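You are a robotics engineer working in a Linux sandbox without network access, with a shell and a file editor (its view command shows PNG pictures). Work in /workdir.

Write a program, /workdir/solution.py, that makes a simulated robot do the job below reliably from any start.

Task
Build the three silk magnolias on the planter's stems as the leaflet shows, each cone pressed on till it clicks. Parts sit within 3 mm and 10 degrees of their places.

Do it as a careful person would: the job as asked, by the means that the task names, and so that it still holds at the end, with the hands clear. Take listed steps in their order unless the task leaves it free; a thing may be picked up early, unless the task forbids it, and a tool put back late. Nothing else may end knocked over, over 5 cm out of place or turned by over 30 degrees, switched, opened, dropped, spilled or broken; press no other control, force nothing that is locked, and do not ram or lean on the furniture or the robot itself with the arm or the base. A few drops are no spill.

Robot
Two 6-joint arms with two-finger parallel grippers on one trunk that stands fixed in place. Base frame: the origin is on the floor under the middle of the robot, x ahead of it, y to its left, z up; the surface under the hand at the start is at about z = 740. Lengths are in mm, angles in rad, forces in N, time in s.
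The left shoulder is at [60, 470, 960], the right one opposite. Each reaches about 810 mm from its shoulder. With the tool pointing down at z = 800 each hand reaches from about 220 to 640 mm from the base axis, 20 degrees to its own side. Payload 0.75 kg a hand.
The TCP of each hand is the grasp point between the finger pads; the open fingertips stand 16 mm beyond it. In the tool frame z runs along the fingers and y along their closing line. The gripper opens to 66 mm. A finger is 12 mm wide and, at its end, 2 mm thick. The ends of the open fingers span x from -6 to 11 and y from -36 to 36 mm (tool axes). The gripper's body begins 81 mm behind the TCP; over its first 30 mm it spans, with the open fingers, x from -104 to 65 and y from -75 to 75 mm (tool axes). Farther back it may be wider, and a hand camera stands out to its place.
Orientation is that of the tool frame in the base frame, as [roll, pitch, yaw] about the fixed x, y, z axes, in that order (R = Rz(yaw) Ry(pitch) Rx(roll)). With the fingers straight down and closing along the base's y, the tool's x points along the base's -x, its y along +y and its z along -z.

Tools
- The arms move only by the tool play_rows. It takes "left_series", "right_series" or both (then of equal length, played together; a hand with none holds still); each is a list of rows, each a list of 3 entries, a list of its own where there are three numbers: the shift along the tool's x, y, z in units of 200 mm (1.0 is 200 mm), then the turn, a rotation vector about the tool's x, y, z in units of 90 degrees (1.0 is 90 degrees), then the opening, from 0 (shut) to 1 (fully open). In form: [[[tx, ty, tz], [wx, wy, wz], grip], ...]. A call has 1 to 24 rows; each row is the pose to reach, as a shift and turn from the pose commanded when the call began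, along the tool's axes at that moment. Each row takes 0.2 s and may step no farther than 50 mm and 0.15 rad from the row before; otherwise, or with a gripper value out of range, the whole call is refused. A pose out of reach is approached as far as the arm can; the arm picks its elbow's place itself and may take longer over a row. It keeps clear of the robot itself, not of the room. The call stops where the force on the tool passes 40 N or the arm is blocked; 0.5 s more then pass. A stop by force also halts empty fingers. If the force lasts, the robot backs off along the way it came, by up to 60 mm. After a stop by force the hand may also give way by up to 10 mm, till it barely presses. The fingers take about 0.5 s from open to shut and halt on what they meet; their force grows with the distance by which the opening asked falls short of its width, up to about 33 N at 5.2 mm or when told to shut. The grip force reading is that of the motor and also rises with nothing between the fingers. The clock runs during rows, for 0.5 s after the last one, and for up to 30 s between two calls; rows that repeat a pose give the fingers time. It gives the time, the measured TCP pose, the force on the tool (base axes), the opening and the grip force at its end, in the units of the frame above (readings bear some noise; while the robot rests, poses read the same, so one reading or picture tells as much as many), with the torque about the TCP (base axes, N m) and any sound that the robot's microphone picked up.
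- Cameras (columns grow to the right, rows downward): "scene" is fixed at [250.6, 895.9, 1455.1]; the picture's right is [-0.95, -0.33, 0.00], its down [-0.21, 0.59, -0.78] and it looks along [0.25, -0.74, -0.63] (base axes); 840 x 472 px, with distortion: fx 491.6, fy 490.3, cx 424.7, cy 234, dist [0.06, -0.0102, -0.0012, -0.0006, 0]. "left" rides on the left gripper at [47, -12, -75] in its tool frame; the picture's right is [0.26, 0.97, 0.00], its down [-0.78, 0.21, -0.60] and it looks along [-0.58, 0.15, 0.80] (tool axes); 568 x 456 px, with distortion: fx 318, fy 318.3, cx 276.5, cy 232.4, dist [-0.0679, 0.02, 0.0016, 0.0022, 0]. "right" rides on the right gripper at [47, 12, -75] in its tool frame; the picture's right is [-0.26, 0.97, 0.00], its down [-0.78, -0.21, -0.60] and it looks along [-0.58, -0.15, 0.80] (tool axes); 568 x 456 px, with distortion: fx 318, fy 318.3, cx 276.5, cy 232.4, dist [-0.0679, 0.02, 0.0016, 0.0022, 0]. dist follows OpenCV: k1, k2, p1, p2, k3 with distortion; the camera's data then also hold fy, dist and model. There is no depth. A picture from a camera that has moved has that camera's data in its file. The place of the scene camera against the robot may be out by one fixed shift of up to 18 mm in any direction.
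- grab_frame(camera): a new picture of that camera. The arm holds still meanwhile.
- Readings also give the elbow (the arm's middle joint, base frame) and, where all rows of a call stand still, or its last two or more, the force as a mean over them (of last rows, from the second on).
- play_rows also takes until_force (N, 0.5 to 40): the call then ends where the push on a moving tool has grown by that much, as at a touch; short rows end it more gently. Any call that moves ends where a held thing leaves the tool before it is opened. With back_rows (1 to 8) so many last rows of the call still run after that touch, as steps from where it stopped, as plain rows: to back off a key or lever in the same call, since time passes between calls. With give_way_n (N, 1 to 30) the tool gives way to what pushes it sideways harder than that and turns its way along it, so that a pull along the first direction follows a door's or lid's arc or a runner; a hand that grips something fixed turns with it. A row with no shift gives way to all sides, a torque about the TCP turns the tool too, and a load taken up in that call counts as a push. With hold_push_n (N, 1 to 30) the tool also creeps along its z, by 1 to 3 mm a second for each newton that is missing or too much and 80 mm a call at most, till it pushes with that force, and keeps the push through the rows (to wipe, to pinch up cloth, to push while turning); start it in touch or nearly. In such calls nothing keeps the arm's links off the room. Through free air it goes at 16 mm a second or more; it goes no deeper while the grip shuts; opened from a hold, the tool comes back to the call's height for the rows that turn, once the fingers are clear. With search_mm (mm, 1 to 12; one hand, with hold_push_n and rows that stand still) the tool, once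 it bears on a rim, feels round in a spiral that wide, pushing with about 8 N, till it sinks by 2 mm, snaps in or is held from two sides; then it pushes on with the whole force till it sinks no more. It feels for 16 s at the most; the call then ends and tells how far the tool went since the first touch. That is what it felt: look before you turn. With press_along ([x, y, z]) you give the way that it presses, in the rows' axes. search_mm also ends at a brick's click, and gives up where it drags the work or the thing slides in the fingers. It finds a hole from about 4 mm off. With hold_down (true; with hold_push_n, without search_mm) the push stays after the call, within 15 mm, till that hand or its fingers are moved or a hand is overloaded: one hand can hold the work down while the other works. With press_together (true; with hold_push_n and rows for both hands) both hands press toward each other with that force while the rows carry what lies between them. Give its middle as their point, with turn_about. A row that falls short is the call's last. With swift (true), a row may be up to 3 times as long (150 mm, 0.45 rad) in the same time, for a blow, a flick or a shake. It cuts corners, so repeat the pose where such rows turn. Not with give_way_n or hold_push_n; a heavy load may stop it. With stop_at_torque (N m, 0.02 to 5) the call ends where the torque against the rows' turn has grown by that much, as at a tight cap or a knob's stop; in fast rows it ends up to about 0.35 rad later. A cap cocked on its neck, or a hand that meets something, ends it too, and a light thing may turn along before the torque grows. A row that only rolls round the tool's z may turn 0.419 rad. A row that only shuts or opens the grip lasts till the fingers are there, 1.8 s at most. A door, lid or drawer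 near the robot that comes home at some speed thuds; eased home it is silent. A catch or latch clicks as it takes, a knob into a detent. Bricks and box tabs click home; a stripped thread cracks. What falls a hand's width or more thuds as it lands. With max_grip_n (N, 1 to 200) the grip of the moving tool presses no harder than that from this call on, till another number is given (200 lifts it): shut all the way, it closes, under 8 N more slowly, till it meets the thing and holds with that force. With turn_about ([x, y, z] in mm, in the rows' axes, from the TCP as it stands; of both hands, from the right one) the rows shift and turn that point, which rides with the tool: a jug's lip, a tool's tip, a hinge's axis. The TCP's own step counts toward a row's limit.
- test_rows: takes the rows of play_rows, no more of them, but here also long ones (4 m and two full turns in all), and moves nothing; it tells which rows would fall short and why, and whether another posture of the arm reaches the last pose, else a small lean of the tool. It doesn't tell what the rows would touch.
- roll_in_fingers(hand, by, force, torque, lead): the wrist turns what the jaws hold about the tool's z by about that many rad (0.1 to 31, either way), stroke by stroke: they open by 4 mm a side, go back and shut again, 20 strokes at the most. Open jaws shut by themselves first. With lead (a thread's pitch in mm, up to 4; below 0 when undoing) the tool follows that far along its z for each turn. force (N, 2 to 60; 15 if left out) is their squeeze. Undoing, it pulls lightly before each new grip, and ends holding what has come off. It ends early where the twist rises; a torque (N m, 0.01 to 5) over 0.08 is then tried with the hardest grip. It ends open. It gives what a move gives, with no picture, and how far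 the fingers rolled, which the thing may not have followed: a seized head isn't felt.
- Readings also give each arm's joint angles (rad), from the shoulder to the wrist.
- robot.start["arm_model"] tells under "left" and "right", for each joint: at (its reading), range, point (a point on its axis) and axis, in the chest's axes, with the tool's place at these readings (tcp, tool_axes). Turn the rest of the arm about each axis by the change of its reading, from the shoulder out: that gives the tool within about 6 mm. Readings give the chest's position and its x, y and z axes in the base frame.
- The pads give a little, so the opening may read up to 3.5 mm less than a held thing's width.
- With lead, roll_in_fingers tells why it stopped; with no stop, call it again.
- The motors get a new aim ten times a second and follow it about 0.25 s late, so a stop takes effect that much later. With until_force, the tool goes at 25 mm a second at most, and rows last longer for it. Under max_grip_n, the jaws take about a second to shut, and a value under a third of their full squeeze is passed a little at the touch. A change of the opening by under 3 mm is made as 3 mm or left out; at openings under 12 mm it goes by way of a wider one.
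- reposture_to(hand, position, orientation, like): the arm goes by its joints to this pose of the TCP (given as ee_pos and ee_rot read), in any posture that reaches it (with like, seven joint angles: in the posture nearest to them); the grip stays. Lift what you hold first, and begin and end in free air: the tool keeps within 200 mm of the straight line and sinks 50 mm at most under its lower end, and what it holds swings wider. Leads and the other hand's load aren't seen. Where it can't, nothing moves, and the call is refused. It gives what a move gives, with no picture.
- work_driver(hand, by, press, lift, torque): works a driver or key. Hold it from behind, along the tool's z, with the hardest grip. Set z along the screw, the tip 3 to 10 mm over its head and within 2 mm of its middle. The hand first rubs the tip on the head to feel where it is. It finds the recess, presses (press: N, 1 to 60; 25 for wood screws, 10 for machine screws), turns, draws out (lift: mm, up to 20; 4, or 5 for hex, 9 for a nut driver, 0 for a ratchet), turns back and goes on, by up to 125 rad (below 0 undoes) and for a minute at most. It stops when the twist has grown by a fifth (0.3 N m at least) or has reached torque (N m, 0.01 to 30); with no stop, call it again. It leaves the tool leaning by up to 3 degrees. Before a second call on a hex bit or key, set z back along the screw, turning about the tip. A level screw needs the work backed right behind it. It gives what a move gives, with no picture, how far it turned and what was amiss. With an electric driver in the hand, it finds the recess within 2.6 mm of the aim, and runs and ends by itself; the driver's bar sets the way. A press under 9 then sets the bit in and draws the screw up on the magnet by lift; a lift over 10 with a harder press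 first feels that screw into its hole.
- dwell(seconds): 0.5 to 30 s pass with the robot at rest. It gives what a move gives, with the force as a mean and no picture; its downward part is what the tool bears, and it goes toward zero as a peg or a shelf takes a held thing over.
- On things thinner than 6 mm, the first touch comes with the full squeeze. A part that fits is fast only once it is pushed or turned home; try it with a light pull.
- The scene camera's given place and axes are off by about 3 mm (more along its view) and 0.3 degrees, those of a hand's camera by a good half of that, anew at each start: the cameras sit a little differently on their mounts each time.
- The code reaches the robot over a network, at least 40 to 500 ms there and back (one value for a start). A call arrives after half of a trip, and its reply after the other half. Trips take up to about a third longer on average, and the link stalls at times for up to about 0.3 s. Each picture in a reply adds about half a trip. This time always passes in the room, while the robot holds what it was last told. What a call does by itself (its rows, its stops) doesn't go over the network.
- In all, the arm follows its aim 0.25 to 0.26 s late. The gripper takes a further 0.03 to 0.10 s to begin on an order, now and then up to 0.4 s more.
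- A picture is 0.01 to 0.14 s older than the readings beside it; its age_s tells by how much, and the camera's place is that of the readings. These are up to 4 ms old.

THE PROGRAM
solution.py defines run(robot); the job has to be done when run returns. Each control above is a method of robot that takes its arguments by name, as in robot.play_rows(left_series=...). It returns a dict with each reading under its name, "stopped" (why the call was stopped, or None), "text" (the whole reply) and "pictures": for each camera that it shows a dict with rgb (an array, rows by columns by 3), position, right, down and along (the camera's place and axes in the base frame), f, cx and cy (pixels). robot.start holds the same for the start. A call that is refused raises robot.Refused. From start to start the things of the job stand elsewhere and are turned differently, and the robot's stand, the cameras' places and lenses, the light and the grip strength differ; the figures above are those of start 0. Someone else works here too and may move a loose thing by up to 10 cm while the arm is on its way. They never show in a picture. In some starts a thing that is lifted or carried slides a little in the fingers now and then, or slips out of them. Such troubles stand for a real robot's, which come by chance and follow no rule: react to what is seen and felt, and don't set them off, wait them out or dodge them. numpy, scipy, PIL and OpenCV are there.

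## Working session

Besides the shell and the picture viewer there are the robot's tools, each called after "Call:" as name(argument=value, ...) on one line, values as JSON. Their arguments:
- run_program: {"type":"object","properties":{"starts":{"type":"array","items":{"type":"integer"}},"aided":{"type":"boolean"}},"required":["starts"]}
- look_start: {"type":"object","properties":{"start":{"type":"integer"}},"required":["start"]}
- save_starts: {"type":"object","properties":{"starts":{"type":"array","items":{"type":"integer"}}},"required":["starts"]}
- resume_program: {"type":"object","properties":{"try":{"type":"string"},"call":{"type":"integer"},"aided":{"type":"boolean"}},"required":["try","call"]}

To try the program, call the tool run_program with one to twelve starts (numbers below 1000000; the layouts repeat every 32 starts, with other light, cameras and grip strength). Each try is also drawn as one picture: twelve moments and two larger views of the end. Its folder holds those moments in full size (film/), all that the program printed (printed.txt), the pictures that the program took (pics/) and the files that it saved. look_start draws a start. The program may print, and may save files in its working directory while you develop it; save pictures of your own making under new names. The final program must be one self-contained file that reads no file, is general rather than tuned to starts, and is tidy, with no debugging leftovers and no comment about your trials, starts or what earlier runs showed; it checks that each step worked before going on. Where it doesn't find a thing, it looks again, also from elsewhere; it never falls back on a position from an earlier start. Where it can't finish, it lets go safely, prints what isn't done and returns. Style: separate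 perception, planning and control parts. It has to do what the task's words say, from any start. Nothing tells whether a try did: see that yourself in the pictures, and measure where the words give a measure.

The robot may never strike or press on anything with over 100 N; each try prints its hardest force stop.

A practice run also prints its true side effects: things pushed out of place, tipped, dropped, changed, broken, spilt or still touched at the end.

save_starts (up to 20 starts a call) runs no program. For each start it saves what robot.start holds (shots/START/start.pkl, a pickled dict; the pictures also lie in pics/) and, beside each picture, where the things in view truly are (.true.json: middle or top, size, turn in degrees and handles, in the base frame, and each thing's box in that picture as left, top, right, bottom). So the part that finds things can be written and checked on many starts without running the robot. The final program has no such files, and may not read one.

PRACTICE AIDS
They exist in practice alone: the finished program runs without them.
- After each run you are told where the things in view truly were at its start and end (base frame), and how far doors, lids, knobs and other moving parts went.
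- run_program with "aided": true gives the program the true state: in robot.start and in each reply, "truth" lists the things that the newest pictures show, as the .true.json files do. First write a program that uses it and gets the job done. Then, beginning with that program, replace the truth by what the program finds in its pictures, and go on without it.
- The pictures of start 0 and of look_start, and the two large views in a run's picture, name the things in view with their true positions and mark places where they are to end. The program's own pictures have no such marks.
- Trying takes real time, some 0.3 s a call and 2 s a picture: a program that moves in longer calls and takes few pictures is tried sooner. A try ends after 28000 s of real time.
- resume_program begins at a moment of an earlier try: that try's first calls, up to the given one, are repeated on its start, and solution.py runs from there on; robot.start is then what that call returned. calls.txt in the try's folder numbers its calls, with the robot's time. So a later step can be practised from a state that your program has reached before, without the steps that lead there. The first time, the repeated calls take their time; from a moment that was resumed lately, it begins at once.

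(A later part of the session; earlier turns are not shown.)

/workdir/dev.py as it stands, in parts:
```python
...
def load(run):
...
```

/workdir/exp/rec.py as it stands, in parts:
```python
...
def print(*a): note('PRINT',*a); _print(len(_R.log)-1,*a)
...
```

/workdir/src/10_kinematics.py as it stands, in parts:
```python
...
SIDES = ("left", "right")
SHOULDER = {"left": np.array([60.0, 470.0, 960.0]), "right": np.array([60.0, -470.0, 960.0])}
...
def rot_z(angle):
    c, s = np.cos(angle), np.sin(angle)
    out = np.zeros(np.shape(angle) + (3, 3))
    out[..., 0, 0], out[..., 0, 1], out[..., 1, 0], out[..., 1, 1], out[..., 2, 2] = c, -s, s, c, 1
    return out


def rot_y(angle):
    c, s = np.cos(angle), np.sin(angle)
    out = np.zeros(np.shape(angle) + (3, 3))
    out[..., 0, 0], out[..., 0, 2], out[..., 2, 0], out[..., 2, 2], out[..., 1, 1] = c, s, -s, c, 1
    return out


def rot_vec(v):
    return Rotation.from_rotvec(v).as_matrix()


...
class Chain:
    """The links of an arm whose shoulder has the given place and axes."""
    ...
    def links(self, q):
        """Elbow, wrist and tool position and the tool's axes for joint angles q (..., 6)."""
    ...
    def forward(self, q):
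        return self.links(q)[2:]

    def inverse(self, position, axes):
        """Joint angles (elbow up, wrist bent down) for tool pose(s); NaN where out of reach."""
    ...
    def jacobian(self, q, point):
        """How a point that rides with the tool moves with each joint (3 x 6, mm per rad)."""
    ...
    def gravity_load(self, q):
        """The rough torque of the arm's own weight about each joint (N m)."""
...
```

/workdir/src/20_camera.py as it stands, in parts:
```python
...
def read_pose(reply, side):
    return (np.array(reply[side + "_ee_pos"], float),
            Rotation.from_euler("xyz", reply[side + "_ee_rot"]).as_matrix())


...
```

```bash
cd /workdir; cat runs/015_start21/notes.txt | cut -c1-150 | grep -v -E "refind|  lower|  turn" | head -190
```

```text
42 58 calibrated 73 [0.13 0.27]
42 58 planter 18 [535.56  73.73   1.53] 1289 0.87 [([536.0, 74.0, 847.0], -93.0, 0)]
42 58 MOVE cone [405.  -3.] left [180. -10.] -> [455. 320.] 4.6
50 82   hold (array([ 0.7,  0.3, -0.4]), '-0.4') w 14.8 TRUE d[-1.  1. -1.] yaw37 tilt92
55 94 SHIFT left [535.56  73.73   1.53] [469.78  97.67   1.53]
60 108   push 5.5 [535.3  74.3 944.8] [-6.8, 6.1, -13.3]
61 110   push 11.0 [533.6  74.2 944.7] [7.5, -6.5, -9.6]
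65 119   push 5.5 [460.4  88.6 944.7] [-2.1, -8.3, 0.4]
66 120   push 0.0 [460.3  88.5 944.4] [-8.6, 0.5, 1.5]
68 123   shifted [464.34  94.39   1.53]
70 126 look left [ 493.  228. 1084.] missing []
73 134 look left [ 486.   56. 1085.] missing []
75 139 look left [ 402.  272. 1143.] missing []
77 141 look left [ 334.  189. 1077.] missing []
77 141 planter 4 [461.14  87.47   0.95] 522 0.86 [([462.0, 88.0, 847.0], -126.0, 0)]
77 141 MOVE leaf pair [644.  43.] left [ 65. -45.] -> [335. 350.] 13.3
85 155   hold (array([-0.7,  0. , -0.6]), '1.0') w 12.2 TRUE d[ 1. -1. -1.] yaw-1 tilt2
92 173 MOVE leaf pair [ 411. -262.] right [300.  25.] -> -1 0.5
102 185   hold (array([-0.5,  0.4, -0.6]), '-0.6') w 12.2 TRUE d[-1. -0. -0.] yaw1 tilt0
105 191   hold (array([-0.1, -0.1,  0.2]), '0.5') w 12.2 TRUE d[0. 1. 0.] yaw-0 tilt0
108 194   pin [-0.2 -0.2]
109 195   sink [ 0.1 -2.2 -1.6]
110 197   sink [-0.4 -2.4 -1.1]
112 198   hold (array([-0.1, -0.1,  0.2]), '0.4') w 12.2 TRUE d[1. 1. 0.] yaw1 tilt1
116 203   sink [ 1.3  0.7 -3.4]
117 205   sink [ 0.9  0.4 -5.3]
117 205   entered [ 0.9  0.4 -5.3] pinerr [-0.72 -0.13  0.  ]
124 218 MOVE leaf pair [334. 351.] left [330.  25.] -> 1 0.6
131 226   hold (array([-0.5,  0.3, -0.9]), '-0.1') w 12.2 TRUE d[ 2.  2. -1.] yaw-1 tilt0
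133 231   hold (array([-0.1,  0.1,  0.1]), '-0.3') w 12.2 TRUE d[ 1.  1. -1.] yaw-0 tilt0
137 235   pin [ 0.  -0.4]
138 236   sink [-0.4  0.7 -2.5]
139 238   sink [-0.4  0.7 -3. ]
141 240   hold (array([ 0.1, -0.1, -0.1]), '-0.4') w 12.2 TRUE d[ 1. -0. -1.] yaw0 tilt0
148 248   sink [ 0.3  0.3 -9. ]
148 248   entered [ 0.3  0.3 -9. ] pinerr [-0.17 -0.36  0.  ]
153 254 MOVE leaf pair [604. 300.] left [335.  25.] -> 0 0.7
162 270   hold (array([ 0.6,  0.4, -0.7]), '-0.1') w 12.2 TRUE d[ 2. -1.  1.] yaw-1 tilt1
166 283   hold (array([ 0.3, -0.1, -0.6]), '0.0') w 12.2 TRUE d[ 0.  0. -0.] yaw-1 tilt0
172 289   pin [-0.2 -0.2]
173 290   sink [-0.6  1.  -2.8]
174 292   sink [-0.4  0.8 -6.7]
174 292   entered [-0.4  0.8 -6.7] pinerr [-0.06 -0.5   0.  ]
179 299 MOVE wide petal ring [395. 429.] left [155.  25.] -> -1 0.4
186 311   hold (array([-0.7,  0.4, -0.1]), '0.4') w 13.0 TRUE d[ 2. -2.  6.] yaw-0 tilt0
189 320   hold (array([-0.2,  0. ,  0.1]), '-0.4') w 13.0 TRUE d[1. 3. 6.] yaw-1 tilt1
194 324   pin [-0.   0.4]
195 326   sink [ 0.1  0.4 -3.8]
196 328   sink [-0.1  0.4 -5.7]
196 328   entered [-0.1  0.4 -5.7] pinerr [-0.3 -0.1  0. ]
201 334 MOVE wide petal ring [542. 437.] left [75. 25.] -> 1 0.6
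209 348   hold (array([ 0.3,  0.5, -0.5]), '-0.0') w 12.2 TRUE d[ 2. -1.  6.] yaw-2 tilt0
212 355   hold (array([-0., -0., -0.]), '0.1') w 12.2 TRUE d[1. 1. 6.] yaw-2 tilt0
217 360   pin [-0.4  0.2]
218 362   sink [ 0.1 -0.7 -3.6]
219 363   sink [-0.4  0.  -7. ]
219 363   entered [-0.4  0.  -7. ] pinerr [-0.83  0.29  0.  ]
224 370 MOVE pink wide petal ring [370. 231.] left [95. 25.] -> 0 0.6
232 384   hold (array([ 0.9,  0.3, -0.7]), '0.2') w 12.6 TRUE d[-1. -0.  5.] yaw-1 tilt0
235 392   hold (array([-0.3,  0. ,  0.2]), '-0.2') w 12.6 TRUE d[1. 1. 6.] yaw-2 tilt1
242 398   pin [ 0.2 -0.2]
243 400   sink [ 0.2 -0.6 -7.9]
243 400   entered [ 0.2 -0.6 -7.9] pinerr [-0.76  0.5   0.  ]
249 410 MOVE narrow petal ring [ 327. -276.] right [195.  25.] -> -1 0.4
257 420   hold (array([-1.2,  0.2,  2. ]), '-0.4') w 13.0 TRUE d[-1. -1. 13.] yaw-1 tilt1
259 425   hold (array([ 0.5,  0.1, -1. ]), '0.0') w 13.0 TRUE d[ 1.  2. 11.] yaw-1 tilt0
266 432   pin [0.4 0.4]
267 433   sink [ 0.  -0.3 -7.5]
267 433   entered [ 0.  -0.3 -7.5] pinerr [-0.52 -0.04  0.  ]
272 439 MOVE narrow petal ring [ 372. -129.] right [110.  20.] -> [ 335. -190.] 9.3
281 454   hold (array([-0.7,  0.5, -0.5]), '0.3') w 11.9 TRUE d[-2.  1. 10.] yaw-0 tilt1
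287 468 MOVE narrow petal ring [ 337. -188.] left [195.  40.] -> 1 4.1
295 482   hold (array([0.5, 0.5, 0.2]), '0.9') w 12.2 TRUE d[-1. -0. 10.] yaw-0 tilt1
299 498   hold (array([-0., -0.,  0.]), '0.3') w 11.9 TRUE d[-0. -1. 10.] yaw-1 tilt0
304 503   pin [-0.4 -0.4]
306 506   sink [-0.5  0.1 -2.9]
307 507   sink [-0.3  0.2 -3.6]
309 509   hold (array([-0.,  0., -0.]), '-0.0') w 11.9 TRUE d[ 1. -1. 10.] yaw0 tilt0
311 512   sink [-0.2  0.6 -6.4]
311 512   entered [-0.2  0.6 -6.4] pinerr [-0.72  0.13  0.  ]
317 521 MOVE pink narrow petal ring [ 569. -262.] right [340.  40.] -> 0 2.8
327 534   hold (array([ 0.4,  0.3, -1. ]), '2.9') w 12.6 TRUE d[-2.  2. 10.] yaw2 tilt3
327 534 PRINT a pose is out of the right arm's reach
332 545 MOVE pink narrow petal ring [ 412. -205.] right [340.  40.] -> 0 2.6
339 553   hold (array([-0.4,  0.4, -0.9]), '1.1') w 12.6 TRUE d[-0. -1. 11.] yaw-5 tilt1
343 566   hold (array([-0., -0., -0.]), '0.1') w 12.6 TRUE d[-0.  1. 10.] yaw-1 tilt0
350 572   pin [-0.2  0.4]
357 580   sink [-0.9 -0.2 -4.1]
357 580   entered [-0.9 -0.2 -4.1] pinerr [-0.21 -0.13  0.  ]
362 586 MOVE stamen ring [ 288. -130.] right [315.  25.] -> -1 0.6
365 593 PRINT the right arm was stopped: out of reach
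366 595 MOVE stamen ring [ 288. -129.] right [145.  25.] -> -1 0.6
376 610   hold (array([-0.9,  0.2, -0.6]), '-0.1') w 21.6 TRUE d[-0.  0. -0.] yaw67 tilt1
379 618   hold (array([-0. ,  0. , -0.1]), '0.1') w 21.6 TRUE d[-0.  1. -1.] yaw67 tilt1
385 624   pin [-0.   0.2]
391 630   sink [ 1.7 -0.1  1.2]
392 632   sink [2.2 0.1 1.5]
394 633   hold (array([-0.,  0., -0.]), '-0.0') w 21.6 TRUE d[ 0.  1. -1.] yaw68 tilt1
401 641   sink [2.8 1.8 3.4]
402 643   sink [2.5 0.6 3. ]
404 644   hold (array([-0., -0.,  0.]), '0.2') w 21.6 TRUE d[-0.  1. -0.] yaw67 tilt1
411 652   sink [1.7 3.3 2.1]
412 654   sink [1.4 2.5 1.7]
414 655   hold (array([-0., -0.,  0.]), '0.1') w 21.6 TRUE d[1. 1. 0.] yaw68 tilt0
421 663   sink [-0.8  1.5  2.9]
422 664   sink [-0.7  2.1  2.7]
424 666   hold (array([-0., -0.,  0.]), '-0.0') w 21.6 TRUE d[-0.  1. -1.] yaw68 tilt1
431 674   sink [-0.7 -0.9 -1. ]
432 675   sink [-0.7 -0.8 -1.3]
434 676   hold (array([-0., -0.,  0.]), '0.2') w 21.6 TRUE d[ 0.  1. -0.] yaw68 tilt1
441 684   sink [ 2.6 -0.8  0.8]
442 686   sink [ 2.3 -2.1  0.5]
444 687   hold (array([-0., -0.,  0.]), '0.1') w 21.6 TRUE d[-0.  1. -0.] yaw68 tilt1
444 687 PRINT the stamen ring won't go onto the pin
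455 708 look left [ 300.  199. 1123.] missing []
458 715 look right [ 400. -114. 1083.] missing []
461 721 look left [ 404.  273. 1081.] missing []
464 728 look right [ 454.  -57. 1083.] missing []
464 728 planter 4 [460.87  87.27   0.96] 252 0.93 [([462.0, 88.0, 847.0], -126.0, 0)]
464 728 MOVE stamen ring [ 366. -234.] right [145.  25.] -> -1 0.4
474 744   hold (array([1.8, 0.2, 0.3]), '-0.2') w 21.2 TRUE d[-1.  1.  0.] yaw80 tilt3
477 750   hold (array([ 0.1,  0.1, -0.2]), '-0.3') w 21.2 TRUE d[ 0.  1. -1.] yaw80 tilt4
484 757   pin [-0.6  0.6]
486 760   sink [ 0.6  1.6 -0. ]
487 761   sink [ 0.5  1.2 -0.5]
489 763   hold (array([-0.1, -0. ,  0.1]), '-0.8') w 21.2 TRUE d[0. 1. 0.] yaw80 tilt4
496 770   sink [2.5 0.1 1.4]
497 772   sink [ 1.5 -0.7  1. ]
499 773   hold (array([ 0.,  0., -0.]), '0.0') w 21.2 TRUE d[0. 1. 0.] yaw80 tilt4
506 781   sink [ 0.9  1.4 -0.1]
507 783   sink [ 0.6  0.7 -1.9]
509 784   hold (array([0., 0., 0.]), '-0.0') w 21.2 TRUE d[ 0.  1. -0.] yaw80 tilt3
516 792   sink [-0.6  0.7 -0.5]
517 794   sink [-1.1 -0.1 -1.8]
519 795   hold (array([-0., -0., -0.]), '-0.0') w 21.2 TRUE d[1. 0. 0.] yaw80 tilt3
522 800   sink [-0.4 -1.3 -1.5]
523 801   sink [-0.5 -1.4 -1.3]
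525 802   hold (array([-0. ,  0. ,  0.1]), '-0.1') w 21.2 TRUE d[ 1.  1. -0.] yaw79 tilt3
532 810   sink [ 1.  -2.7 -0.3]
533 812   sink [ 1.6 -2.  -0.3]
535 813   hold (array([-0., -0., -0.]), '-0.3') w 21.2 TRUE d[0. 1. 0.] yaw80 tilt3
535 813 PRINT the stamen ring won't go onto the pin
546 835 look left [ 302.  201. 1121.] missing []
549 842 look right [ 398. -113. 1079.] missing []
552 848 look left [ 404.  272. 1080.] missing []
555 855 look right [ 455.  -58. 1081.] missing []
555 855 planter 4 [460.91  87.3    0.96] 250 0.92 [([462.0, 88.0, 847.0], -126.0, 0)]
555 855 MOVE stamen ring [ 382. -218.] right [145.  25.] -> -1 0.4
565 870   hold (array([-0.1,  0.5, -0.4]), '0.3') w 21.2 TRUE d[-1.  1.  1.] yaw79 tilt0
568 877   hold (array([-0. ,  0. , -0.1]), '-0.4') w 21.2 TRUE d[0. 2. 0.] yaw80 tilt1
575 884   pin [-1.  -0.6]
581 889   pin [-0.8 -0.6]
587 894   pin [-0.4 -0.4]
589 897   sink [-0.1 -0.6 -2. ]
590 898   sink [ 0.1 -0.1 -2.2]
592 900   hold (array([-0., -0.,  0.]), '0.0') w 21.2 TRUE d[ 0.  1. -0.] yaw80 tilt1
597 906   sink [ 0.2 -0.9 -5.8]
597 906   entered [ 0.2 -0.9 -5.8] pinerr [-0.1   0.15  0.  ]
603 917 MOVE stamen ring [316. 109.] left [25. 25.] -> 1 0.7
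606 922 PRINT the left arm was stopped: out of reach
607 923 MOVE stamen ring [316. 109.] left [ 5. 25.] -> 1 0.7
610 927 PRINT the left arm was stopped: out of reach
611 928 MOVE stamen ring [316. 109.] left [260.  25.] -> 1 0.8
621 943   hold (array([ 0. ,  0.4, -0.7]), '0.1') w 22.7 TRUE d[ 0.  2. -0.] yaw-97 tilt0
623 948   hold (array([ 0.1, -0. , -0.2]), '0.1') w 22.7 TRUE d[ 1.  0. -1.] yaw-97 tilt0
628 953   pin [0.2 0.4]
629 954   sink [-0.6  0.2 -6.4]
629 954   entered [-0.6  0.2 -6.4] pinerr [-0.01 -0.04  0.  ]
634 961 MOVE stamen ring [335.  56.] left [280.  35.] -> 0 2.6
644 976   hold (array([ 1.5,  0.4, -1. ]), '0.7') w 22.0 TRUE d[ 1.  1. -1.] yaw81 tilt1
647 985   hold (array([-0. , -0. , -0.1]), '0.4') w 22.0 TRUE d[ 1.  0. -1.] yaw81 tilt2
653 991   pin [ 0.2 -0.4]
654 992   sink [ 0.9  0.  -2.2]
655 994   sink [ 0.3  1.  -5.8]
655 994   entered [ 0.3  1.  -5.8] pinerr [ 0.06 -0.06  0.  ]
662 1006 MOVE cone [ 545. -110.] right [185. -15.] -> [ 455. -190.] 8.5
672 1020   hold (array([-4.4,  0.2, -0.4]), '0.3') w 14.0 TRUE d[-1.  1. -1.] yaw-78 tilt94
680 1037 MOVE cone [ 455. -187.] right [  0. -40.] -> -1 2.9
682 1042   pinS [ 0.3 -0.3]
692 1056   hold (array([-3.8,  0.3,  4. ]), '-8.9') w 13.7 TRUE d[-6.  0.  2.] yaw-79 tilt94
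695 1063   hold (array([-1.1, -1.1,  3.1]), '7.4') w 13.7 TRUE d[-5.  2.  7.] yaw23 tilt8
701 1071   sink [-0.1 -1.2 -3.1]
702 1072   sink [-0.1 -1.3 -3.5]
704 1074   hold (array([-2.1,  0.3,  2.7]), '-11.0') w 13.7 TRUE d[-5.  2. 10.] yaw-158 tilt3
711 1082   sink [ 1.5 -0.9 -2.3]
712 1084   sink [ 1.4 -1.1 -3.6]
714 1086   hold (array([ 0.3,  0. , -0.2]), '-0.4') w 13.7 TRUE d[-6.  3.  9.] yaw-175 tilt11
721 1094   sink [1.  1.5 1.2]
722 1095   sink [ 1.1  1.4 -0. ]
724 1097   hold (array([-0. ,  0.1, -0.1]), '-0.2') w 13.7 TRUE d[-6.  3.  9.] yaw167 tilt11
```

```bash
cd /workdir; cat > cmds.py <<'EOF'
from dev import *
def commands(run):
    """per call: (side, list of joint commands, reading)"""
    L=pickle.load(open(f'/workdir/runs/{run}/log.pkl','rb')); C={s:Chain(SHOULDER[s]) for s in SIDES}; cmd={}; out={}
    for i,(n,k,d) in enumerate(L):
        if 'refused' in d: continue
        if n=='reposture_to':
            s=k['hand']; cmd[s]=(np.array(k['position']),Rotation.from_euler('xyz',k['orientation']).as_matrix())
        if n=='play_rows':
            for s in SIDES:
                if s+'_series' in k:
                    p,R=cmd[s]; qs=[]
                    for sh,w,g in k[s+'_series']:
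                        P,A=p+R@np.array(sh)*200,R@rot_vec(np.array(w)*np.pi/2); qs.append(C[s].inverse(P,A))
                    cmd[s]=(P,A); rd=C[s].inverse(*read_pose(d,s))
                    if d['stopped'] or 'out of reach' in d['text']: cmd[s]=read_pose(d,s)
                    out[i]=(s,np.array(qs),rd,d)
    return L,out
if __name__=='__main__':
    L,out=commands(sys.argv[1]); last=None
    for i in range(int(sys.argv[2]),int(sys.argv[3])):
        if i in out:
            s,qs,rd,d=out[i]
            if last is None: last=(qs[-1],rd); print(rd)
            print(i,s[0],len(qs),'dcmd',np.round((qs[-1]-last[0])*1e3,0),'dq',np.round((rd-last[1])*1e3,0),'lag',np.round((qs[-1]-rd)*1e3,0),d[s+'_ee_pos'],d[s+'_wrist_force']); last=(qs[-1],rd)
        else: print(i,L[i][0])
EOF
export OMP_NUM_THREADS=1 OPENBLAS_NUM_THREADS=1; python3 cmds.py 015_start7 213 252; python3 cmds.py 015_start7 340 358
```

```text
[-0.54  0.92  0.57 -0.24  1.04 -2.73]
213 l 4 dcmd [0. 0. 0. 0. 0. 0.] dq [0. 0. 0. 0. 0. 0.] lag [ -2. -18.   3.   1. -15.   1.] [627.4, 79.5, 959.8] [-9.6, 6.2, -0.3]
214 grab_frame
215 l 6 dcmd [ -6. -43.  92.  17. -70. -31.] dq [ -6. -20.  94.  22. -75. -28.] lag [ -2. -41.   1.  -3.  -9.  -1.] [626.9, 81.6, 941.8] [2.3, -1.4, -3.6]
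216 l 2 dcmd [ 0. 29.  0. -6.  1.  0.] dq [ 0.  2.  4. -6. -1.  2.] lag [ -3. -15.  -3.  -4.  -7.  -3.] [626.1, 81.3, 939.1] [-20.0, 12.6, -3.2]
217 l 2 dcmd [ 0.  0.  0. -3. -3. -0.] dq [-1.  1. -3. -3.  2. -2.] lag [ -2. -15.  -1.  -3. -12.  -1.] [625.7, 80.5, 939.6] [-8.3, 4.6, 0.8]
218 l 2 dcmd [0. 0. 0. 7. 2. 0.] dq [ 0.  1. -1. -0.  0.  0.] lag [ -2. -16.   0.   4. -10.  -1.] [625.8, 80.5, 939.5] [-12.6, 8.2, -0.8]
219 l 2 dcmd [ 0. -0.  0. -0.  1.  0.] dq [ 0.  4.  0.  1. -4.  0.] lag [ -2. -19.  -0.   3.  -6.  -1.] [626.4, 80.4, 937.4] [10.1, -6.1, 2.6]
220 l 2 dcmd [ -0. -28.   0.   0.  -0.   0.] dq [ 0. -4.  9. -1. -7.  3.] lag [ -3. -44.  -9.   4.   1.  -5.] [626.4, 80.7, 937.1] [11.1, -6.7, -3.6]
221 grab_frame
222 l 3 dcmd [ -1.  -0. -15.   2.   6.  -0.] dq [ -1.  -6. -11.   3.   6.  -4.] lag [ -2. -38. -13.   3.   2.  -1.] [627.0, 80.0, 945.1] [24.2, -15.1, 1.4]
223 l 2 dcmd [ 0. 29.  0. -0.  2.  0.] dq [ 0. -1. 14. -1. -8.  2.] lag [ -3.  -8. -27.   4.  11.  -3.] [626.4, 80.8, 940.8] [9.2, -5.0, 2.3]
224 l 2 dcmd [  0.   0.   0. -10. -18.  -0.] dq [  0.  -1.   0.  -6. -13.   1.] lag [ -3.  -8. -27.   0.   6.  -3.] [627.9, 79.3, 942.8] [-6.2, 2.6, 0.2]
225 l 2 dcmd [ 0.  0. -0.  4.  5.  0.] dq [-0.  0. -5.  1.  1. -0.] lag [ -3.  -8. -22.   3.  10.  -3.] [628.5, 78.9, 944.9] [8.3, -4.6, 4.2]
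226 l 2 dcmd [ 0. -4. -0.  2.  4. -0.] dq [-0.  1. -1.  1.  2. -1.] lag [ -2. -12. -21.   4.  12.  -2.] [628.3, 79.0, 944.7] [-0.7, 0.9, -0.2]
227 l 2 dcmd [ 0.  1. -0.  1.  1. -0.] dq [-0.  1. -1.  1.  2. -1.] lag [ -2. -12. -20.   4.  11.  -1.] [628.1, 79.1, 944.4] [3.9, -2.0, 1.7]
228 l 5 dcmd [-0. 11.  0.  0. -0.  0.] dq [-0.  7. -5.  5.  9. -4.] lag [ -2.  -9. -15.  -1.   2.   3.] [627.5, 79.7, 940.1] [-17.5, 10.2, -2.6]
229 l 5 dcmd [-0.  0.  0.  0.  0.  0.] dq [ 0.  5. -3.  0. -1. -1.] lag [ -2. -14. -13.  -1.   3.   4.] [628.1, 79.8, 937.5] [10.7, -6.1, 2.9]
230 l 4 dcmd [  0. -36. -17.   5.  22.   2.] dq [ -2.  -8. -15.   9.  21.   0.] lag [ -0. -42. -15.  -5.   5.   5.] [627.0, 79.9, 946.9] [11.5, -6.6, -2.8]
231 grab_frame
232 l 4 dcmd [  9.  44. -13. -19.   3.  26.] dq [  4.  15. -17. -18.   9.  23.] lag [  4. -13. -11.  -6.  -1.   9.] [627.8, 79.2, 943.1] [-20.8, 12.0, -1.8]
233 l 2 dcmd [ 0.  1. -0. 13. -4. -0.] dq [ 1.  2. -5.  7.  3. -0.] lag [  4. -14.  -6.  -0.  -8.   9.] [629.0, 80.5, 943.3] [-11.8, 6.7, -0.6]
234 l 2 dcmd [-0.  2.  0. -7. 11.  0.] dq [-0.  2.  2. -0. -4.  1.] lag [  4. -13.  -8.  -6.   7.   8.] [629.2, 80.3, 941.7] [4.4, -2.1, 2.8]
235 l 2 dcmd [ 0.  0. -0.  0. -2.  0.] dq [ 0.  2. -4.  0.  4.  0.] lag [  4. -16.  -4.  -7.   1.   7.] [629.2, 80.4, 941.4] [4.3, -2.4, 2.1]
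236 l 2 dcmd [ 0.  0.  0. -0.  3. -0.] dq [ 0. -1.  3. -0. -2.  1.] lag [  3. -14.  -7.  -7.   6.   7.] [629.1, 80.6, 941.3] [2.5, -1.8, 1.5]
237 l 2 dcmd [ 0.  0. -0. -1. -2.  0.] dq [-0. -1.  2. -0. -2.  0.] lag [  3. -13.  -9.  -7.   5.   6.] [629.0, 80.6, 941.0] [2.3, -2.0, 1.1]
238 l 5 dcmd [ 0. 12. -0.  0.  0.  0.] dq [ 1.  4.  8. -8. -2.  6.] lag [  2.  -5. -18.   0.   7.   0.] [627.9, 80.8, 935.6] [-9.2, 5.8, 0.3]
239 l 5 dcmd [ 0. -4.  0. -0. -0.  0.] dq [-1.  2.  1. -0. -3.  2.] lag [  3. -11. -18.   1.  10.  -1.] [627.9, 80.3, 934.2] [-0.8, -0.4, 2.1]
240 l 5 dcmd [ -6. -50.   2.   0.   1. -10.] dq [ -1. -14. -22.   2.  22. -11.] lag [ -2. -47.   6.  -1. -11.  -1.] [627.4, 79.4, 950.9] [19.7, -11.6, 1.0]
241 grab_frame
242 l 4 dcmd [ -1.  -4.  38.  12. -26. -17.] dq [ -2. -14.  61.  12. -45. -16.] lag [ -0. -37. -17.  -1.   8.  -1.] [626.5, 81.6, 939.5] [25.3, -15.5, 0.7]
243 l 2 dcmd [  0.   0.   0.   4. -15.   0.] dq [ 0. -3. -5. -0.  1.  0.] lag [ -1. -34. -12.   3.  -8.  -2.] [627.2, 81.4, 943.7] [-1.3, 1.4, -4.3]
244 l 2 dcmd [ 0. 23.  0.  0. 11.  0.] dq [ 0.  2. -4. -1.  2.  2.] lag [ -1. -13.  -8.   5.   1.  -4.] [627.4, 81.3, 943.7] [2.1, -1.0, 1.7]
245 l 2 dcmd [-0.  2. -0. -2.  3.  0.] dq [-1.  0. 11.  3. -2. -3.] lag [ -0. -12. -19.   0.   6.  -1.] [626.1, 81.8, 939.2] [11.1, -6.1, 3.7]
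246 l 2 dcmd [  0.  -0.   0.   3. -16.   0.] dq [  0.   1. -11.   0.  -6.   0.] lag [ -0. -13.  -8.   2.  -4.  -1.] [628.6, 80.6, 943.8] [8.1, -4.4, 3.3]
247 l 2 dcmd [ 0.  0. -0.  1. 16.  0.] dq [-0. -2.  6.  1. 10. -0.] lag [  0. -10. -13.   2.   2.  -1.] [626.3, 81.7, 941.8] [-15.5, 10.0, -3.5]
248 l 5 dcmd [-0.  9.  0. -0. -0.  0.] dq [ 1.  8. -9. -0.  2.  1.] lag [-1. -9. -4.  3.  0. -2.] [627.5, 81.6, 940.2] [3.7, -1.7, 3.8]
249 l 5 dcmd [ 0.  0. -0.  0.  0. -0.] dq [-0.  0.  4.  0.  1. -0.] lag [-1. -9. -8.  2. -1. -1.] [626.7, 81.9, 938.3] [-9.2, 6.0, 0.3]
250 l 4 dcmd [ -3.  -2. -38.  -7.  26.  -8.] dq [ -2.  -0. -28.   1.  23.  -9.] lag [ -1. -10. -19.  -6.   2.   0.] [626.1, 80.0, 947.5] [-18.4, 11.1, -4.5]
251 grab_frame
[-0.55  0.87  0.73 -0.21  0.9  -2.77]
340 l 2 dcmd [0. 0. 0. 0. 0. 0.] dq [0. 0. 0. 0. 0. 0.] lag [  2. -12. -19.  -4.  10.   1.] [627.4, 83.0, 941.9] [-2.9, 2.0, -0.8]
341 l 5 dcmd [-0. 11.  0. -0. -0.  0.] dq [-0.  8. -6.  4.  9. -5.] lag [  2.  -8. -13.  -8.   1.   6.] [627.1, 83.6, 937.9] [-16.3, 10.6, -2.0]
342 l 5 dcmd [ 0.  0.  0. -0. -0.  0.] dq [-0.  1. -2.  1. -1. -1.] lag [  2.  -9. -11.  -8.   3.   7.] [627.6, 83.3, 938.0] [5.5, -2.9, 3.6]
343 l 4 dcmd [ -7.  -3. -36.   0.  35. -14.] dq [ -5.  -3. -14.  -4.  24.  -8.] lag [  1. -10. -33.  -4.  13.   1.] [623.6, 80.0, 943.1] [-8.7, 5.4, -2.8]
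344 grab_frame
345 l 2 dcmd [  0.  -2.   0.  18. -10.   0.] dq [ -0.  -3. -17.  16.   5.  -1.] lag [  1. -10. -16.  -2.  -1.   2.] [626.5, 81.1, 950.7] [-17.6, 9.4, -3.7]
346 l 2 dcmd [ 0.  7.  0. -1. 15.  0.] dq [-0.  2. -3.  4. 10. -3.] lag [  1.  -5. -13.  -8.   3.   5.] [625.7, 81.9, 949.6] [6.1, -3.7, 4.4]
347 l 2 dcmd [0. 2. 0. 2. 4. 0.] dq [ 1.  1.  8. -3. -7.  3.] lag [  1.  -4. -21.  -3.  14.   2.] [625.7, 82.1, 946.5] [7.4, -3.3, 4.4]
348 l 2 dcmd [ 0. -3.  0. -3. -7.  0.] dq [-1.  0. -5. -2.  9. -2.] lag [  1.  -7. -16.  -5.  -2.   4.] [624.6, 81.6, 947.7] [-8.4, 5.5, 0.0]
349 l 2 dcmd [ 0.  2. -0.  8.  5.  0.] dq [-1.  1.  2. 10.  2. -2.] lag [  2.  -6. -18.  -7.   0.   6.] [624.6, 82.9, 945.5] [-19.3, 12.2, -2.9]
350 l 5 dcmd [ 0.  6.  0. -0. -0.  0.] dq [ 1.  1. -6. -1. -5.  2.] lag [  1.  -2. -12.  -7.   6.   4.] [626.4, 82.5, 947.5] [2.5, -1.8, 4.7]
351 l 5 dcmd [ 0. -6.  0. -0. -0.  0.] dq [ 0.  2. -8. -1. 16.  0.] lag [  1. -10.  -4.  -5. -10.   4.] [625.1, 82.9, 947.4] [-8.1, 6.2, 1.2]
352 l 3 dcmd [  8.   0.  14. -32. -11.  32.] dq [  4.   3.  30. -31. -25.  27.] lag [  4. -13. -20.  -6.   5.   9.] [623.7, 82.0, 936.9] [-10.1, 5.7, -2.6]
353 grab_frame
354 l 3 dcmd [-7.  1. -9.  0.  2. -3.] dq [ -3.  -3. -12.   1.   7.   0.] lag [  0.  -9. -17.  -7.  -1.   5.] [623.3, 79.8, 943.5] [-18.0, 10.6, -3.5]
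355 l 2 dcmd [ 0. -1.  0. 15. -7.  0.] dq [ 0.  3. -7.  6. -1.  0.] lag [ -0. -13. -10.   1.  -7.   5.] [625.0, 80.1, 944.3] [-4.5, 2.8, 0.3]
356 l 2 dcmd [ 0.  3.  0. -0. 12.  0.] dq [-0. -0.  5. -2. -2.  8.] lag [  0. -10. -15.   3.   7.  -3.] [624.3, 80.1, 942.4] [-0.6, 0.4, 1.0]
357 l 5 dcmd [ 0.  9. -0.  0.  0. -0.] dq [ -1.  11. -10.   6.  14.  -5.] lag [  1. -12.  -5.  -3.  -8.   2.] [623.6, 80.7, 937.0] [-19.1, 12.3, -3.2]
```

```bash
cd /workdir; cat > t_noise.py <<'EOF'
from cmds import *
def J6(C,q):
    elbow,wrist,p,axes=C.links(q); waist=rot_z(q[0]); fore=waist@rot_y(q[1]+q[2])
    h=np.array([waist[:,2],waist[:,1],waist[:,1],fore[:,2],(fore@rot_z(q[3]))[:,1],axes[:,2]])
    return np.vstack([C.jacobian(q,p)/1000,h.T])
if __name__=='__main__':
  for run in sys.argv[1:]:
    L,out=commands(run)
    for s in SIDES:
        C=Chain(SHOULDER[s]); I=[i for i in out if out[i][0]==s and np.isfinite(out[i][1]).all() and not out[i][3]['stopped'] and 'out of reach' not in out[i][3]['text']]
        q=np.array([out[i][2] for i in I]); lag=np.array([out[i][1][-1]-out[i][2] for i in I])
        J=np.array([J6(C,x) for x in q]); W=np.array([np.r_[out[i][3][s+'_wrist_force'],out[i][3][s+'_ft_torque']] for i in I])
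        tau=-np.einsum('nij,ni->nj',J,W); g=np.array([C.gravity_load(x) for x in q])
        res=np.zeros_like(lag); good=q[:,2]>0.9
        print(run,s,len(I))
        for j in range(6):
            A=np.c_[tau[:,j],g[:,j],np.ones(len(q))]; c=np.linalg.lstsq(A[good],lag[good,j],rcond=None)[0]; res[:,j]=lag[:,j]-A@c
            print('  j',j,c*1e3,'res %.1f'%(res[good,j].std()*1e3),'stretched %.1f'%(res[~good,j].std()*1e3),'tau sd %.2f'%tau[:,j].std(), np.percentile(tau[:,j],[5,25,50,75,95]))
        X=np.einsum('nij,nj->ni',J,res)*1e3
        print('  cart',X[good].std(0),X[~good].std(0))
EOF
export OMP_NUM_THREADS=1 OPENBLAS_NUM_THREADS=1; python3 t_noise.py 015_start7 015_start21
```

```text
015_start7 left 418
  j 0 [-0.17  0.    0.57] res 2.7 stretched 2.2 tau sd 0.72 [-1.25 -0.55 -0.04  0.45  1.08]
  j 1 [  4.44   0.24 -15.86] res 9.7 stretched 15.5 tau sd 1.91 [-3.2  -1.48 -0.06  1.3   2.66]
  j 2 [ 2.22  0.59 -9.12] res 5.2 stretched 10.2 tau sd 2.88 [-4.57 -2.53 -0.24  2.44  4.71]
  j 3 [  2.31 -11.71  -0.31] res 3.5 stretched 3.7 tau sd 0.21 [-0.37 -0.11  0.01  0.12  0.39]
  j 4 [  0.77 -15.11   1.27] res 4.5 stretched 7.0 tau sd 2.31 [-3.77 -1.91  0.04  1.55  4.28]
  j 5 [ 14.08 159.88   0.71] res 4.0 stretched 3.6 tau sd 0.04 [-0.07 -0.03  0.    0.03  0.06]
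  cart [1.51 1.5  5.62 9.05 7.97 3.63] [ 1.26  1.26 11.47 11.65 16.64  2.94]
015_start7 right 191
  j 0 [0.13 0.   0.79] res 2.9 stretched 2.0 tau sd 0.86 [-1.12 -0.5   0.02  0.46  1.56]
  j 1 [  3.87  -0.01 -16.26] res 10.0 stretched 18.9 tau sd 2.37 [-3.09 -1.04 -0.07  1.61  4.09]
  j 2 [ 2.47 -2.67  2.88] res 5.8 stretched 9.1 tau sd 2.82 [-3.98 -2.12  0.71  2.34  4.64]
  j 3 [ 9.16 -8.45 -0.14] res 6.1 stretched 3.9 tau sd 0.43 [-0.54 -0.14  0.01  0.16  0.46]
  j 4 [ 0.12  0.54 -0.85] res 6.0 stretched 7.8 tau sd 2.01 [-3.14 -1.72  0.18  1.45  3.32]
  j 5 [  5.12 185.88   0.65] res 5.1 stretched 4.6 tau sd 0.05 [-0.09 -0.04 -0.    0.04  0.08]
  cart [1.71 1.44 6.12 9.15 9.66 4.44] [ 1.02  1.06 13.21 17.03 17.91  3.79]
015_start21 left 293
  j 0 [4.17 0.   1.06] res 6.2 stretched 4.1 tau sd 0.90 [-1.04 -0.42 -0.03  0.37  1.72]
  j 1 [ 4.96 -1.17 -3.49] res 10.0 stretched 14.1 tau sd 1.83 [-2.85 -0.66  0.09  1.28  2.68]
  j 2 [ 2.05 -0.19 -6.35] res 6.3 stretched 6.2 tau sd 2.23 [-3.19 -2.03 -0.11  1.63  3.44]
  j 3 [  9.13 -10.01  -0.84] res 5.6 stretched 4.1 tau sd 0.35 [-0.44 -0.12  0.06  0.21  0.52]
  j 4 [  0.27 -12.58  -0.35] res 5.0 stretched 4.9 tau sd 1.58 [-2.5  -1.58  0.02  0.68  2.72]
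  j 5 [   3.01 -432.5     2.75] res 6.5 stretched 6.8 tau sd 0.05 [-0.07 -0.03 -0.    0.04  0.08]
  cart [2.47 2.87 5.33 7.52 9.31 8.19] [ 1.85  1.88  8.49 12.27 12.94  6.03]
015_start21 right 878
  j 0 [-0.04  0.   -7.25] res 3.7 stretched nan tau sd nan [nan nan nan nan nan]
  j 1 [  4.75   0.88 -14.84] res 8.2 stretched nan tau sd nan [nan nan nan nan nan]
  j 2 [ 2.06 -9.39 17.39] res 8.4 stretched nan tau sd nan [nan nan nan nan nan]
  j 3 [ 9.6  -8.64  6.14] res 6.6 stretched nan tau sd nan [nan nan nan nan nan]
  j 4 [ 0.77 -5.48  1.39] res 7.9 stretched nan tau sd nan [nan nan nan nan nan]
  j 5 [  50.7  -492.18   -1.09] res 7.0 stretched nan tau sd nan [nan nan nan nan nan]
  cart [1.95 1.58 4.73 7.96 7.29 8.76] [nan nan nan nan nan nan]
```

```bash
cd /workdir; cat > t_noise2.py <<'EOF'
from cmds import *
rows=[]
for run in ('015_start7','015_start21','015_start25','015_start1'):
    L,out=commands(run); last={}
    for i in sorted(out):
        s,qs,rd,d=out[i]; C=Chain(SHOULDER[s])
        if s in last and np.isfinite(qs).all() and np.isfinite(rd).all() and not d['stopped']:
            dc=qs-last[s][0]; rows.append((abs(dc).max(),len(qs),rd[2],*(rd-last[s][1]),*(C.forward(rd)[0]-C.forward(last[s][1])[0]),*dc[-1],L[i][1][s+'_series'][-1][2]-last[s][2]))
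        last[s]=(qs[-1],rd,L[i][1][s+'_series'][-1][2])
R=np.array(rows); R=R[np.isfinite(R).all(1)]
z=R[(R[:,0]<1e-6)&(R[:,-1]>0.01)]; print('zero, opening',len(z)); print(np.c_[z[:,2],z[:,3:9]*1e3,z[:,9:12]][:14].round(1))
for lo,hi in ((0.4,0.7),(0.7,0.9),(0.9,1.2),(1.2,1.6),(1.6,3)):
    z=R[(R[:,0]>1e-6)&(R[:,0]<0.03)&(abs(R[:,12:15]).max(1)<1e-6)&(R[:,2]>lo)&(R[:,2]<hi)]
    print(lo,hi,len(z),'wrist-only calls: dq rms',np.sqrt((z[:,3:6]**2).mean(0))*1e3,'dz rms %.1f'%np.sqrt((z[:,11]**2).mean()))
EOF
export OMP_NUM_THREADS=1 OPENBLAS_NUM_THREADS=1; python3 t_noise2.py 2>&1 | grep -v Warn; grep -h "out of reach" -r runs/015_start7/calls.txt | head -3; sed -n 630,636p runs/015_start7/calls.txt | cut -c1-250
```

```text
zero, opening 91
[[  1.3   4.9   1.4  -3.4   1.7  -1.9   3.8  -0.    3.2   0.2]
 [  1.4   0.1  -0.4   0.6  -0.4  -1.2  -0.5   0.    0.1   0.1]
 [  0.8  -0.6   0.9  12.5   1.3 -10.   -2.3  -0.9   0.7  -4.7]
 [  0.9   0.8   0.8  -3.3  -2.5   5.6   0.3  -0.2  -0.2   0.3]
 [  1.2  -1.1   1.3   1.7   5.4   1.5  -3.4  -0.2   0.7  -1.3]
 [  1.3  -0.7   2.3  -4.1   1.6  -0.7  -0.5   0.9   0.   -0.4]
 [  1.3   0.3   0.1   0.5  -1.   -4.1   0.2   0.4  -0.3  -0.5]
 [  1.3  -0.5   3.2  -2.7   0.   -2.3   5.1   0.6  -0.6  -1.1]
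 [  0.8   0.3   0.8  -0.1  -4.3   0.7  11.3  -0.3  -0.3  -0.4]
 [  0.9   0.1  -1.6   7.2  -1.4  -5.2   7.2  -0.4   0.2  -1.3]
 [  1.2  -0.2   0.1  -0.5   0.1   0.3  -0.3   0.1  -0.    0.1]
 [  0.8  -2.5   0.5  -1.3   2.4   1.7  -1.7   0.9  -0.9   0.1]
 [  1.2  -2.    8.9  10.3   3.9  -6.4  -8.3  -1.6   1.1  -8.5]
 [  0.8  -0.1   0.3  12.3   2.8 -11.8  -0.8   0.4   0.5  -4. ]]
0.4 0.7 109 wrist-only calls: dq rms [0.84 2.51 5.58] dz rms 1.5
0.7 0.9 110 wrist-only calls: dq rms [0.52 1.77 3.95] dz rms 1.0
0.9 1.2 58 wrist-only calls: dq rms [0.62 1.9  2.87] dz rms 1.0
1.2 1.6 68 wrist-only calls: dq rms [0.61 1.36 1.96] dz rms 0.7
1.6 3 29 wrist-only calls: dq rms [1.24 1.77 2.17] dz rms 0.6
630 974.1 s play_rows
631 978.4 s play_rows
632 978.5 s grab_frame
633 979.8 s play_rows
634 981.2 s play_rows
635 983.3 s play_rows
636 983.5 s grab_frame
```

View /workdir/start0/pics/000_scene.png

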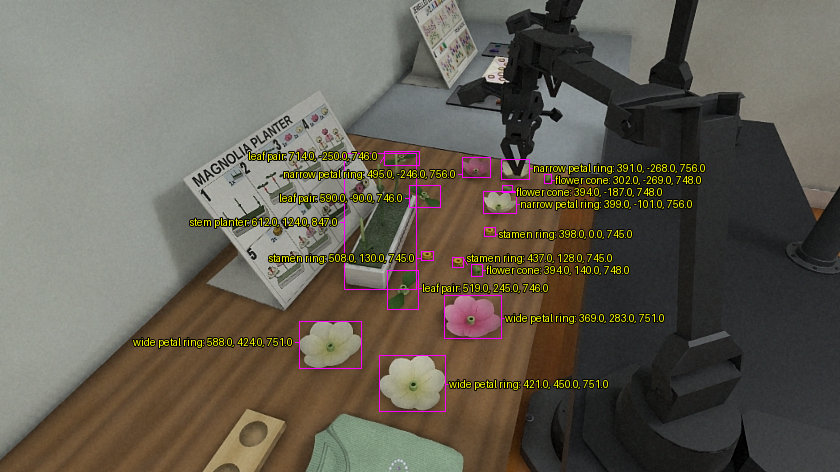

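```bash
cd /workdir; cat > t_body.py <<'EOF'
from cmds import *
import re
for run in ('015_start7','015_start21','015_start25','015_start1'):
    L,out=commands(run)
    for i in sorted(out):
        s,qs,rd,d=out[i]; C=Chain(SHOULDER[s])
        if 'out of reach' in d['text']:
            e,w,p,a=C.links(rd)
            print(run[4:],i,s,'q',rd,'elbow',e.round(),'wrist',w.round(),'tcp',p.round(),'x',a[:,0], re.findall(r'[^.\n]*out of reach[^\n]{0,120}',d['text'])[0][:110])
EOF
export OMP_NUM_THREADS=1 OPENBLAS_NUM_THREADS=1; python3 t_body.py 2>&1 | grep -v Warn | head -30
```

```text
start7 633 left q [-1.32  0.8   1.31  0.47  1.1   1.17] elbow [ 123.  221. 1126.] wrist [187. -28. 972.] tcp [263.  -5. 789.] x [0.83 0.39 0.4 ] left hand out of reach, approached as far as the arm can: row 3 (row 3: the arm would meet the robot's body; s
start7 637 left q [-1.32  0.71  1.48  0.54  0.89  1.4 ] elbow [ 119.  236. 1148.] wrist [179.   0. 973.] tcp [263.  -3. 792.] x [0.91 0.09 0.41] left hand out of reach, approached as far as the arm can: row 4 (row 4: the arm would meet the robot's body; s
start7 641 left q [-1.3   0.63  1.63  0.59  0.67  1.67] elbow [ 121.  253. 1167.] wrist [183.  31. 974.] tcp [264.  -2. 794.] x [ 0.87 -0.22  0.43] left hand out of reach, approached as far as the arm can: row 3 (row 3: the arm would meet the robot's body; s
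start7 645 left q [-1.26  0.57  1.75  0.53  0.46  2.08] elbow [ 126.  268. 1180.] wrist [194.  59. 976.] tcp [260.  -2. 798.] x [ 0.73 -0.51  0.45] left hand out of reach, approached as far as the arm can: row 3 (row 3: the arm would meet the robot's body; s
start21 365 right q [ 1.15  0.62  1.72 -0.42  1.05 -0.92] elbow [ 151. -267. 1170.] wrist [239. -69. 963.] tcp [ 288. -132.  779.] x [ 0.64 -0.66  0.39] right hand out of reach, approached as far as the arm can: row 5 (row 5: the arm would meet the robot's body; 
start21 606 left q [-1.18  0.59  1.74  0.59  0.89  1.11] elbow [ 143.  271. 1177.] wrist [226.  69. 971.] tcp [308.  99. 792.] x [0.81 0.4  0.43] left hand out of reach, approached as far as the arm can: row 3 (row 3: the arm would meet the robot's body; s
start21 610 left q [-1.17  0.51  1.88  0.7   0.67  1.34] elbow [ 138.  288. 1193.] wrist [219.  99. 975.] tcp [307.  96. 796.] x [0.89 0.1  0.44] left hand out of reach, approached as far as the arm can: row 3 (row 3: the arm would meet the robot's body; s
start25 366 right q [ 1.31  0.88  1.12 -0.42  0.73 -2.23] elbow [ 129. -209. 1104.] wrist [199.  53. 977.] tcp [273. 120. 804.] x [0.69 0.52 0.5 ] right hand out of reach, approached as far as the arm can: row 2 (row 2: the arm would meet the robot's body; 
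start25 370 right q [ 1.36  1.    0.89 -0.5   0.99 -1.87] elbow [ 121. -192. 1072.] wrist [182.  86. 977.] tcp [272. 124. 803.] x [0.84 0.25 0.49] right hand out of reach, approached as far as the arm can: row 3 (row 3: the arm would meet the robot's body; 
start25 374 right q [ 1.28  0.74  1.4  -0.71  0.63 -1.84] elbow [ 130. -233. 1141.] wrist [203.   9. 979.] tcp [301.  71. 817.] x [0.73 0.37 0.58] right hand out of reach, approached as far as the arm can: row 1 (row 1: the arm would meet the robot's body; 
start25 377 right q [ 1.25  0.81  1.33 -0.29  0.39 -2.67] elbow [ 141. -224. 1123.] wrist [220.  16. 963.] tcp [277. 120. 802.] x [0.44 0.68 0.59] right hand out of reach, approached as far as the arm can: row 3 (row 3: the arm would meet the robot's body; 
start25 381 right q [ 1.31  0.88  1.13 -0.43  0.7  -2.22] elbow [ 128. -210. 1106.] wrist [197.  53. 978.] tcp [272. 123. 806.] x [0.69 0.51 0.51] right hand out of reach, approached as far as the arm can: row 3 (row 3: the arm would meet the robot's body; 
start25 385 right q [ 1.36  1.    0.89 -0.5   0.99 -1.87] elbow [ 121. -192. 1071.] wrist [182.  87. 978.] tcp [273. 126. 804.] x [0.83 0.25 0.49] right hand out of reach, approached as far as the arm can: row 3 (row 3: the arm would meet the robot's body; 
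start25 389 right q [ 1.28  0.74  1.39 -0.7   0.63 -1.85] elbow [ 131. -233. 1140.] wrist [204.   9. 979.] tcp [301.  71. 816.] x [0.73 0.36 0.58] right hand out of reach, approached as far as the arm can: row 1 (row 1: the arm would meet the robot's body; 
start25 852 right q [ 1.25  0.86  1.3  -0.37  0.36 -2.59] elbow [ 143. -217. 1110.] wrist [220.  20. 942.] tcp [281. 124. 783.] x [0.43 0.67 0.61] right hand out of reach, approached as far as the arm can: row 4 (row 4: the arm would meet the robot's body; 
start25 857 left q [-1.29  0.41  2.04  0.85  0.67  1.22] elbow [ 109.  302. 1211.] wrist [162. 119. 979.] tcp [262. 110. 806.] x [ 0.87 -0.03  0.5 ] left hand out of reach, approached as far as the arm can: row 1 (row 1: the arm would meet the robot's body; s
start25 1171 right q [ 1.25  0.8   1.35 -0.17  0.75 -2.42] elbow [ 142. -227. 1127.] wrist [222.  11. 963.] tcp [259.  49. 771.] x [0.78 0.57 0.27] right hand out of reach, approached as far as the arm can: row 4 (row 4: the arm would meet the robot's body; 
start25 1177 left q [-1.26  0.74  1.47  0.32  1.01  1.06] elbow [ 135.  235. 1141.] wrist [208.   6. 962.] tcp [255.  32. 769.] x [0.77 0.58 0.27] left hand out of reach, approached as far as the arm can: row 3 (row 3: the arm would meet the robot's body; s
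start25 1183 right q [ 1.24  0.79  1.36 -0.18  0.75 -2.42] elbow [ 142. -228. 1128.] wrist [223.   9. 963.] tcp [261.  47. 771.] x [0.78 0.57 0.27] right hand out of reach, approached as far as the arm can: row 3 (row 3: the arm would meet the robot's body; 
start25 1189 left q [-1.26  0.74  1.47  0.32  0.98  1.06] elbow [ 137.  235. 1140.] wrist [211.   7. 960.] tcp [258.  29. 767.] x [0.77 0.59 0.26] left hand out of reach, approached as far as the arm can: row 5 (row 5: the arm would meet the robot's body; s
start1 440 left q [-1.21  0.76  1.42  0.56  0.62  2.01] elbow [ 147.  236. 1136.] wrist [233.   5. 965.] tcp [318. -47. 791.] x [ 0.77 -0.4   0.5 ] left hand out of reach, approached as far as the arm can: row 3 (row 3: the arm would meet the robot's body; s
```

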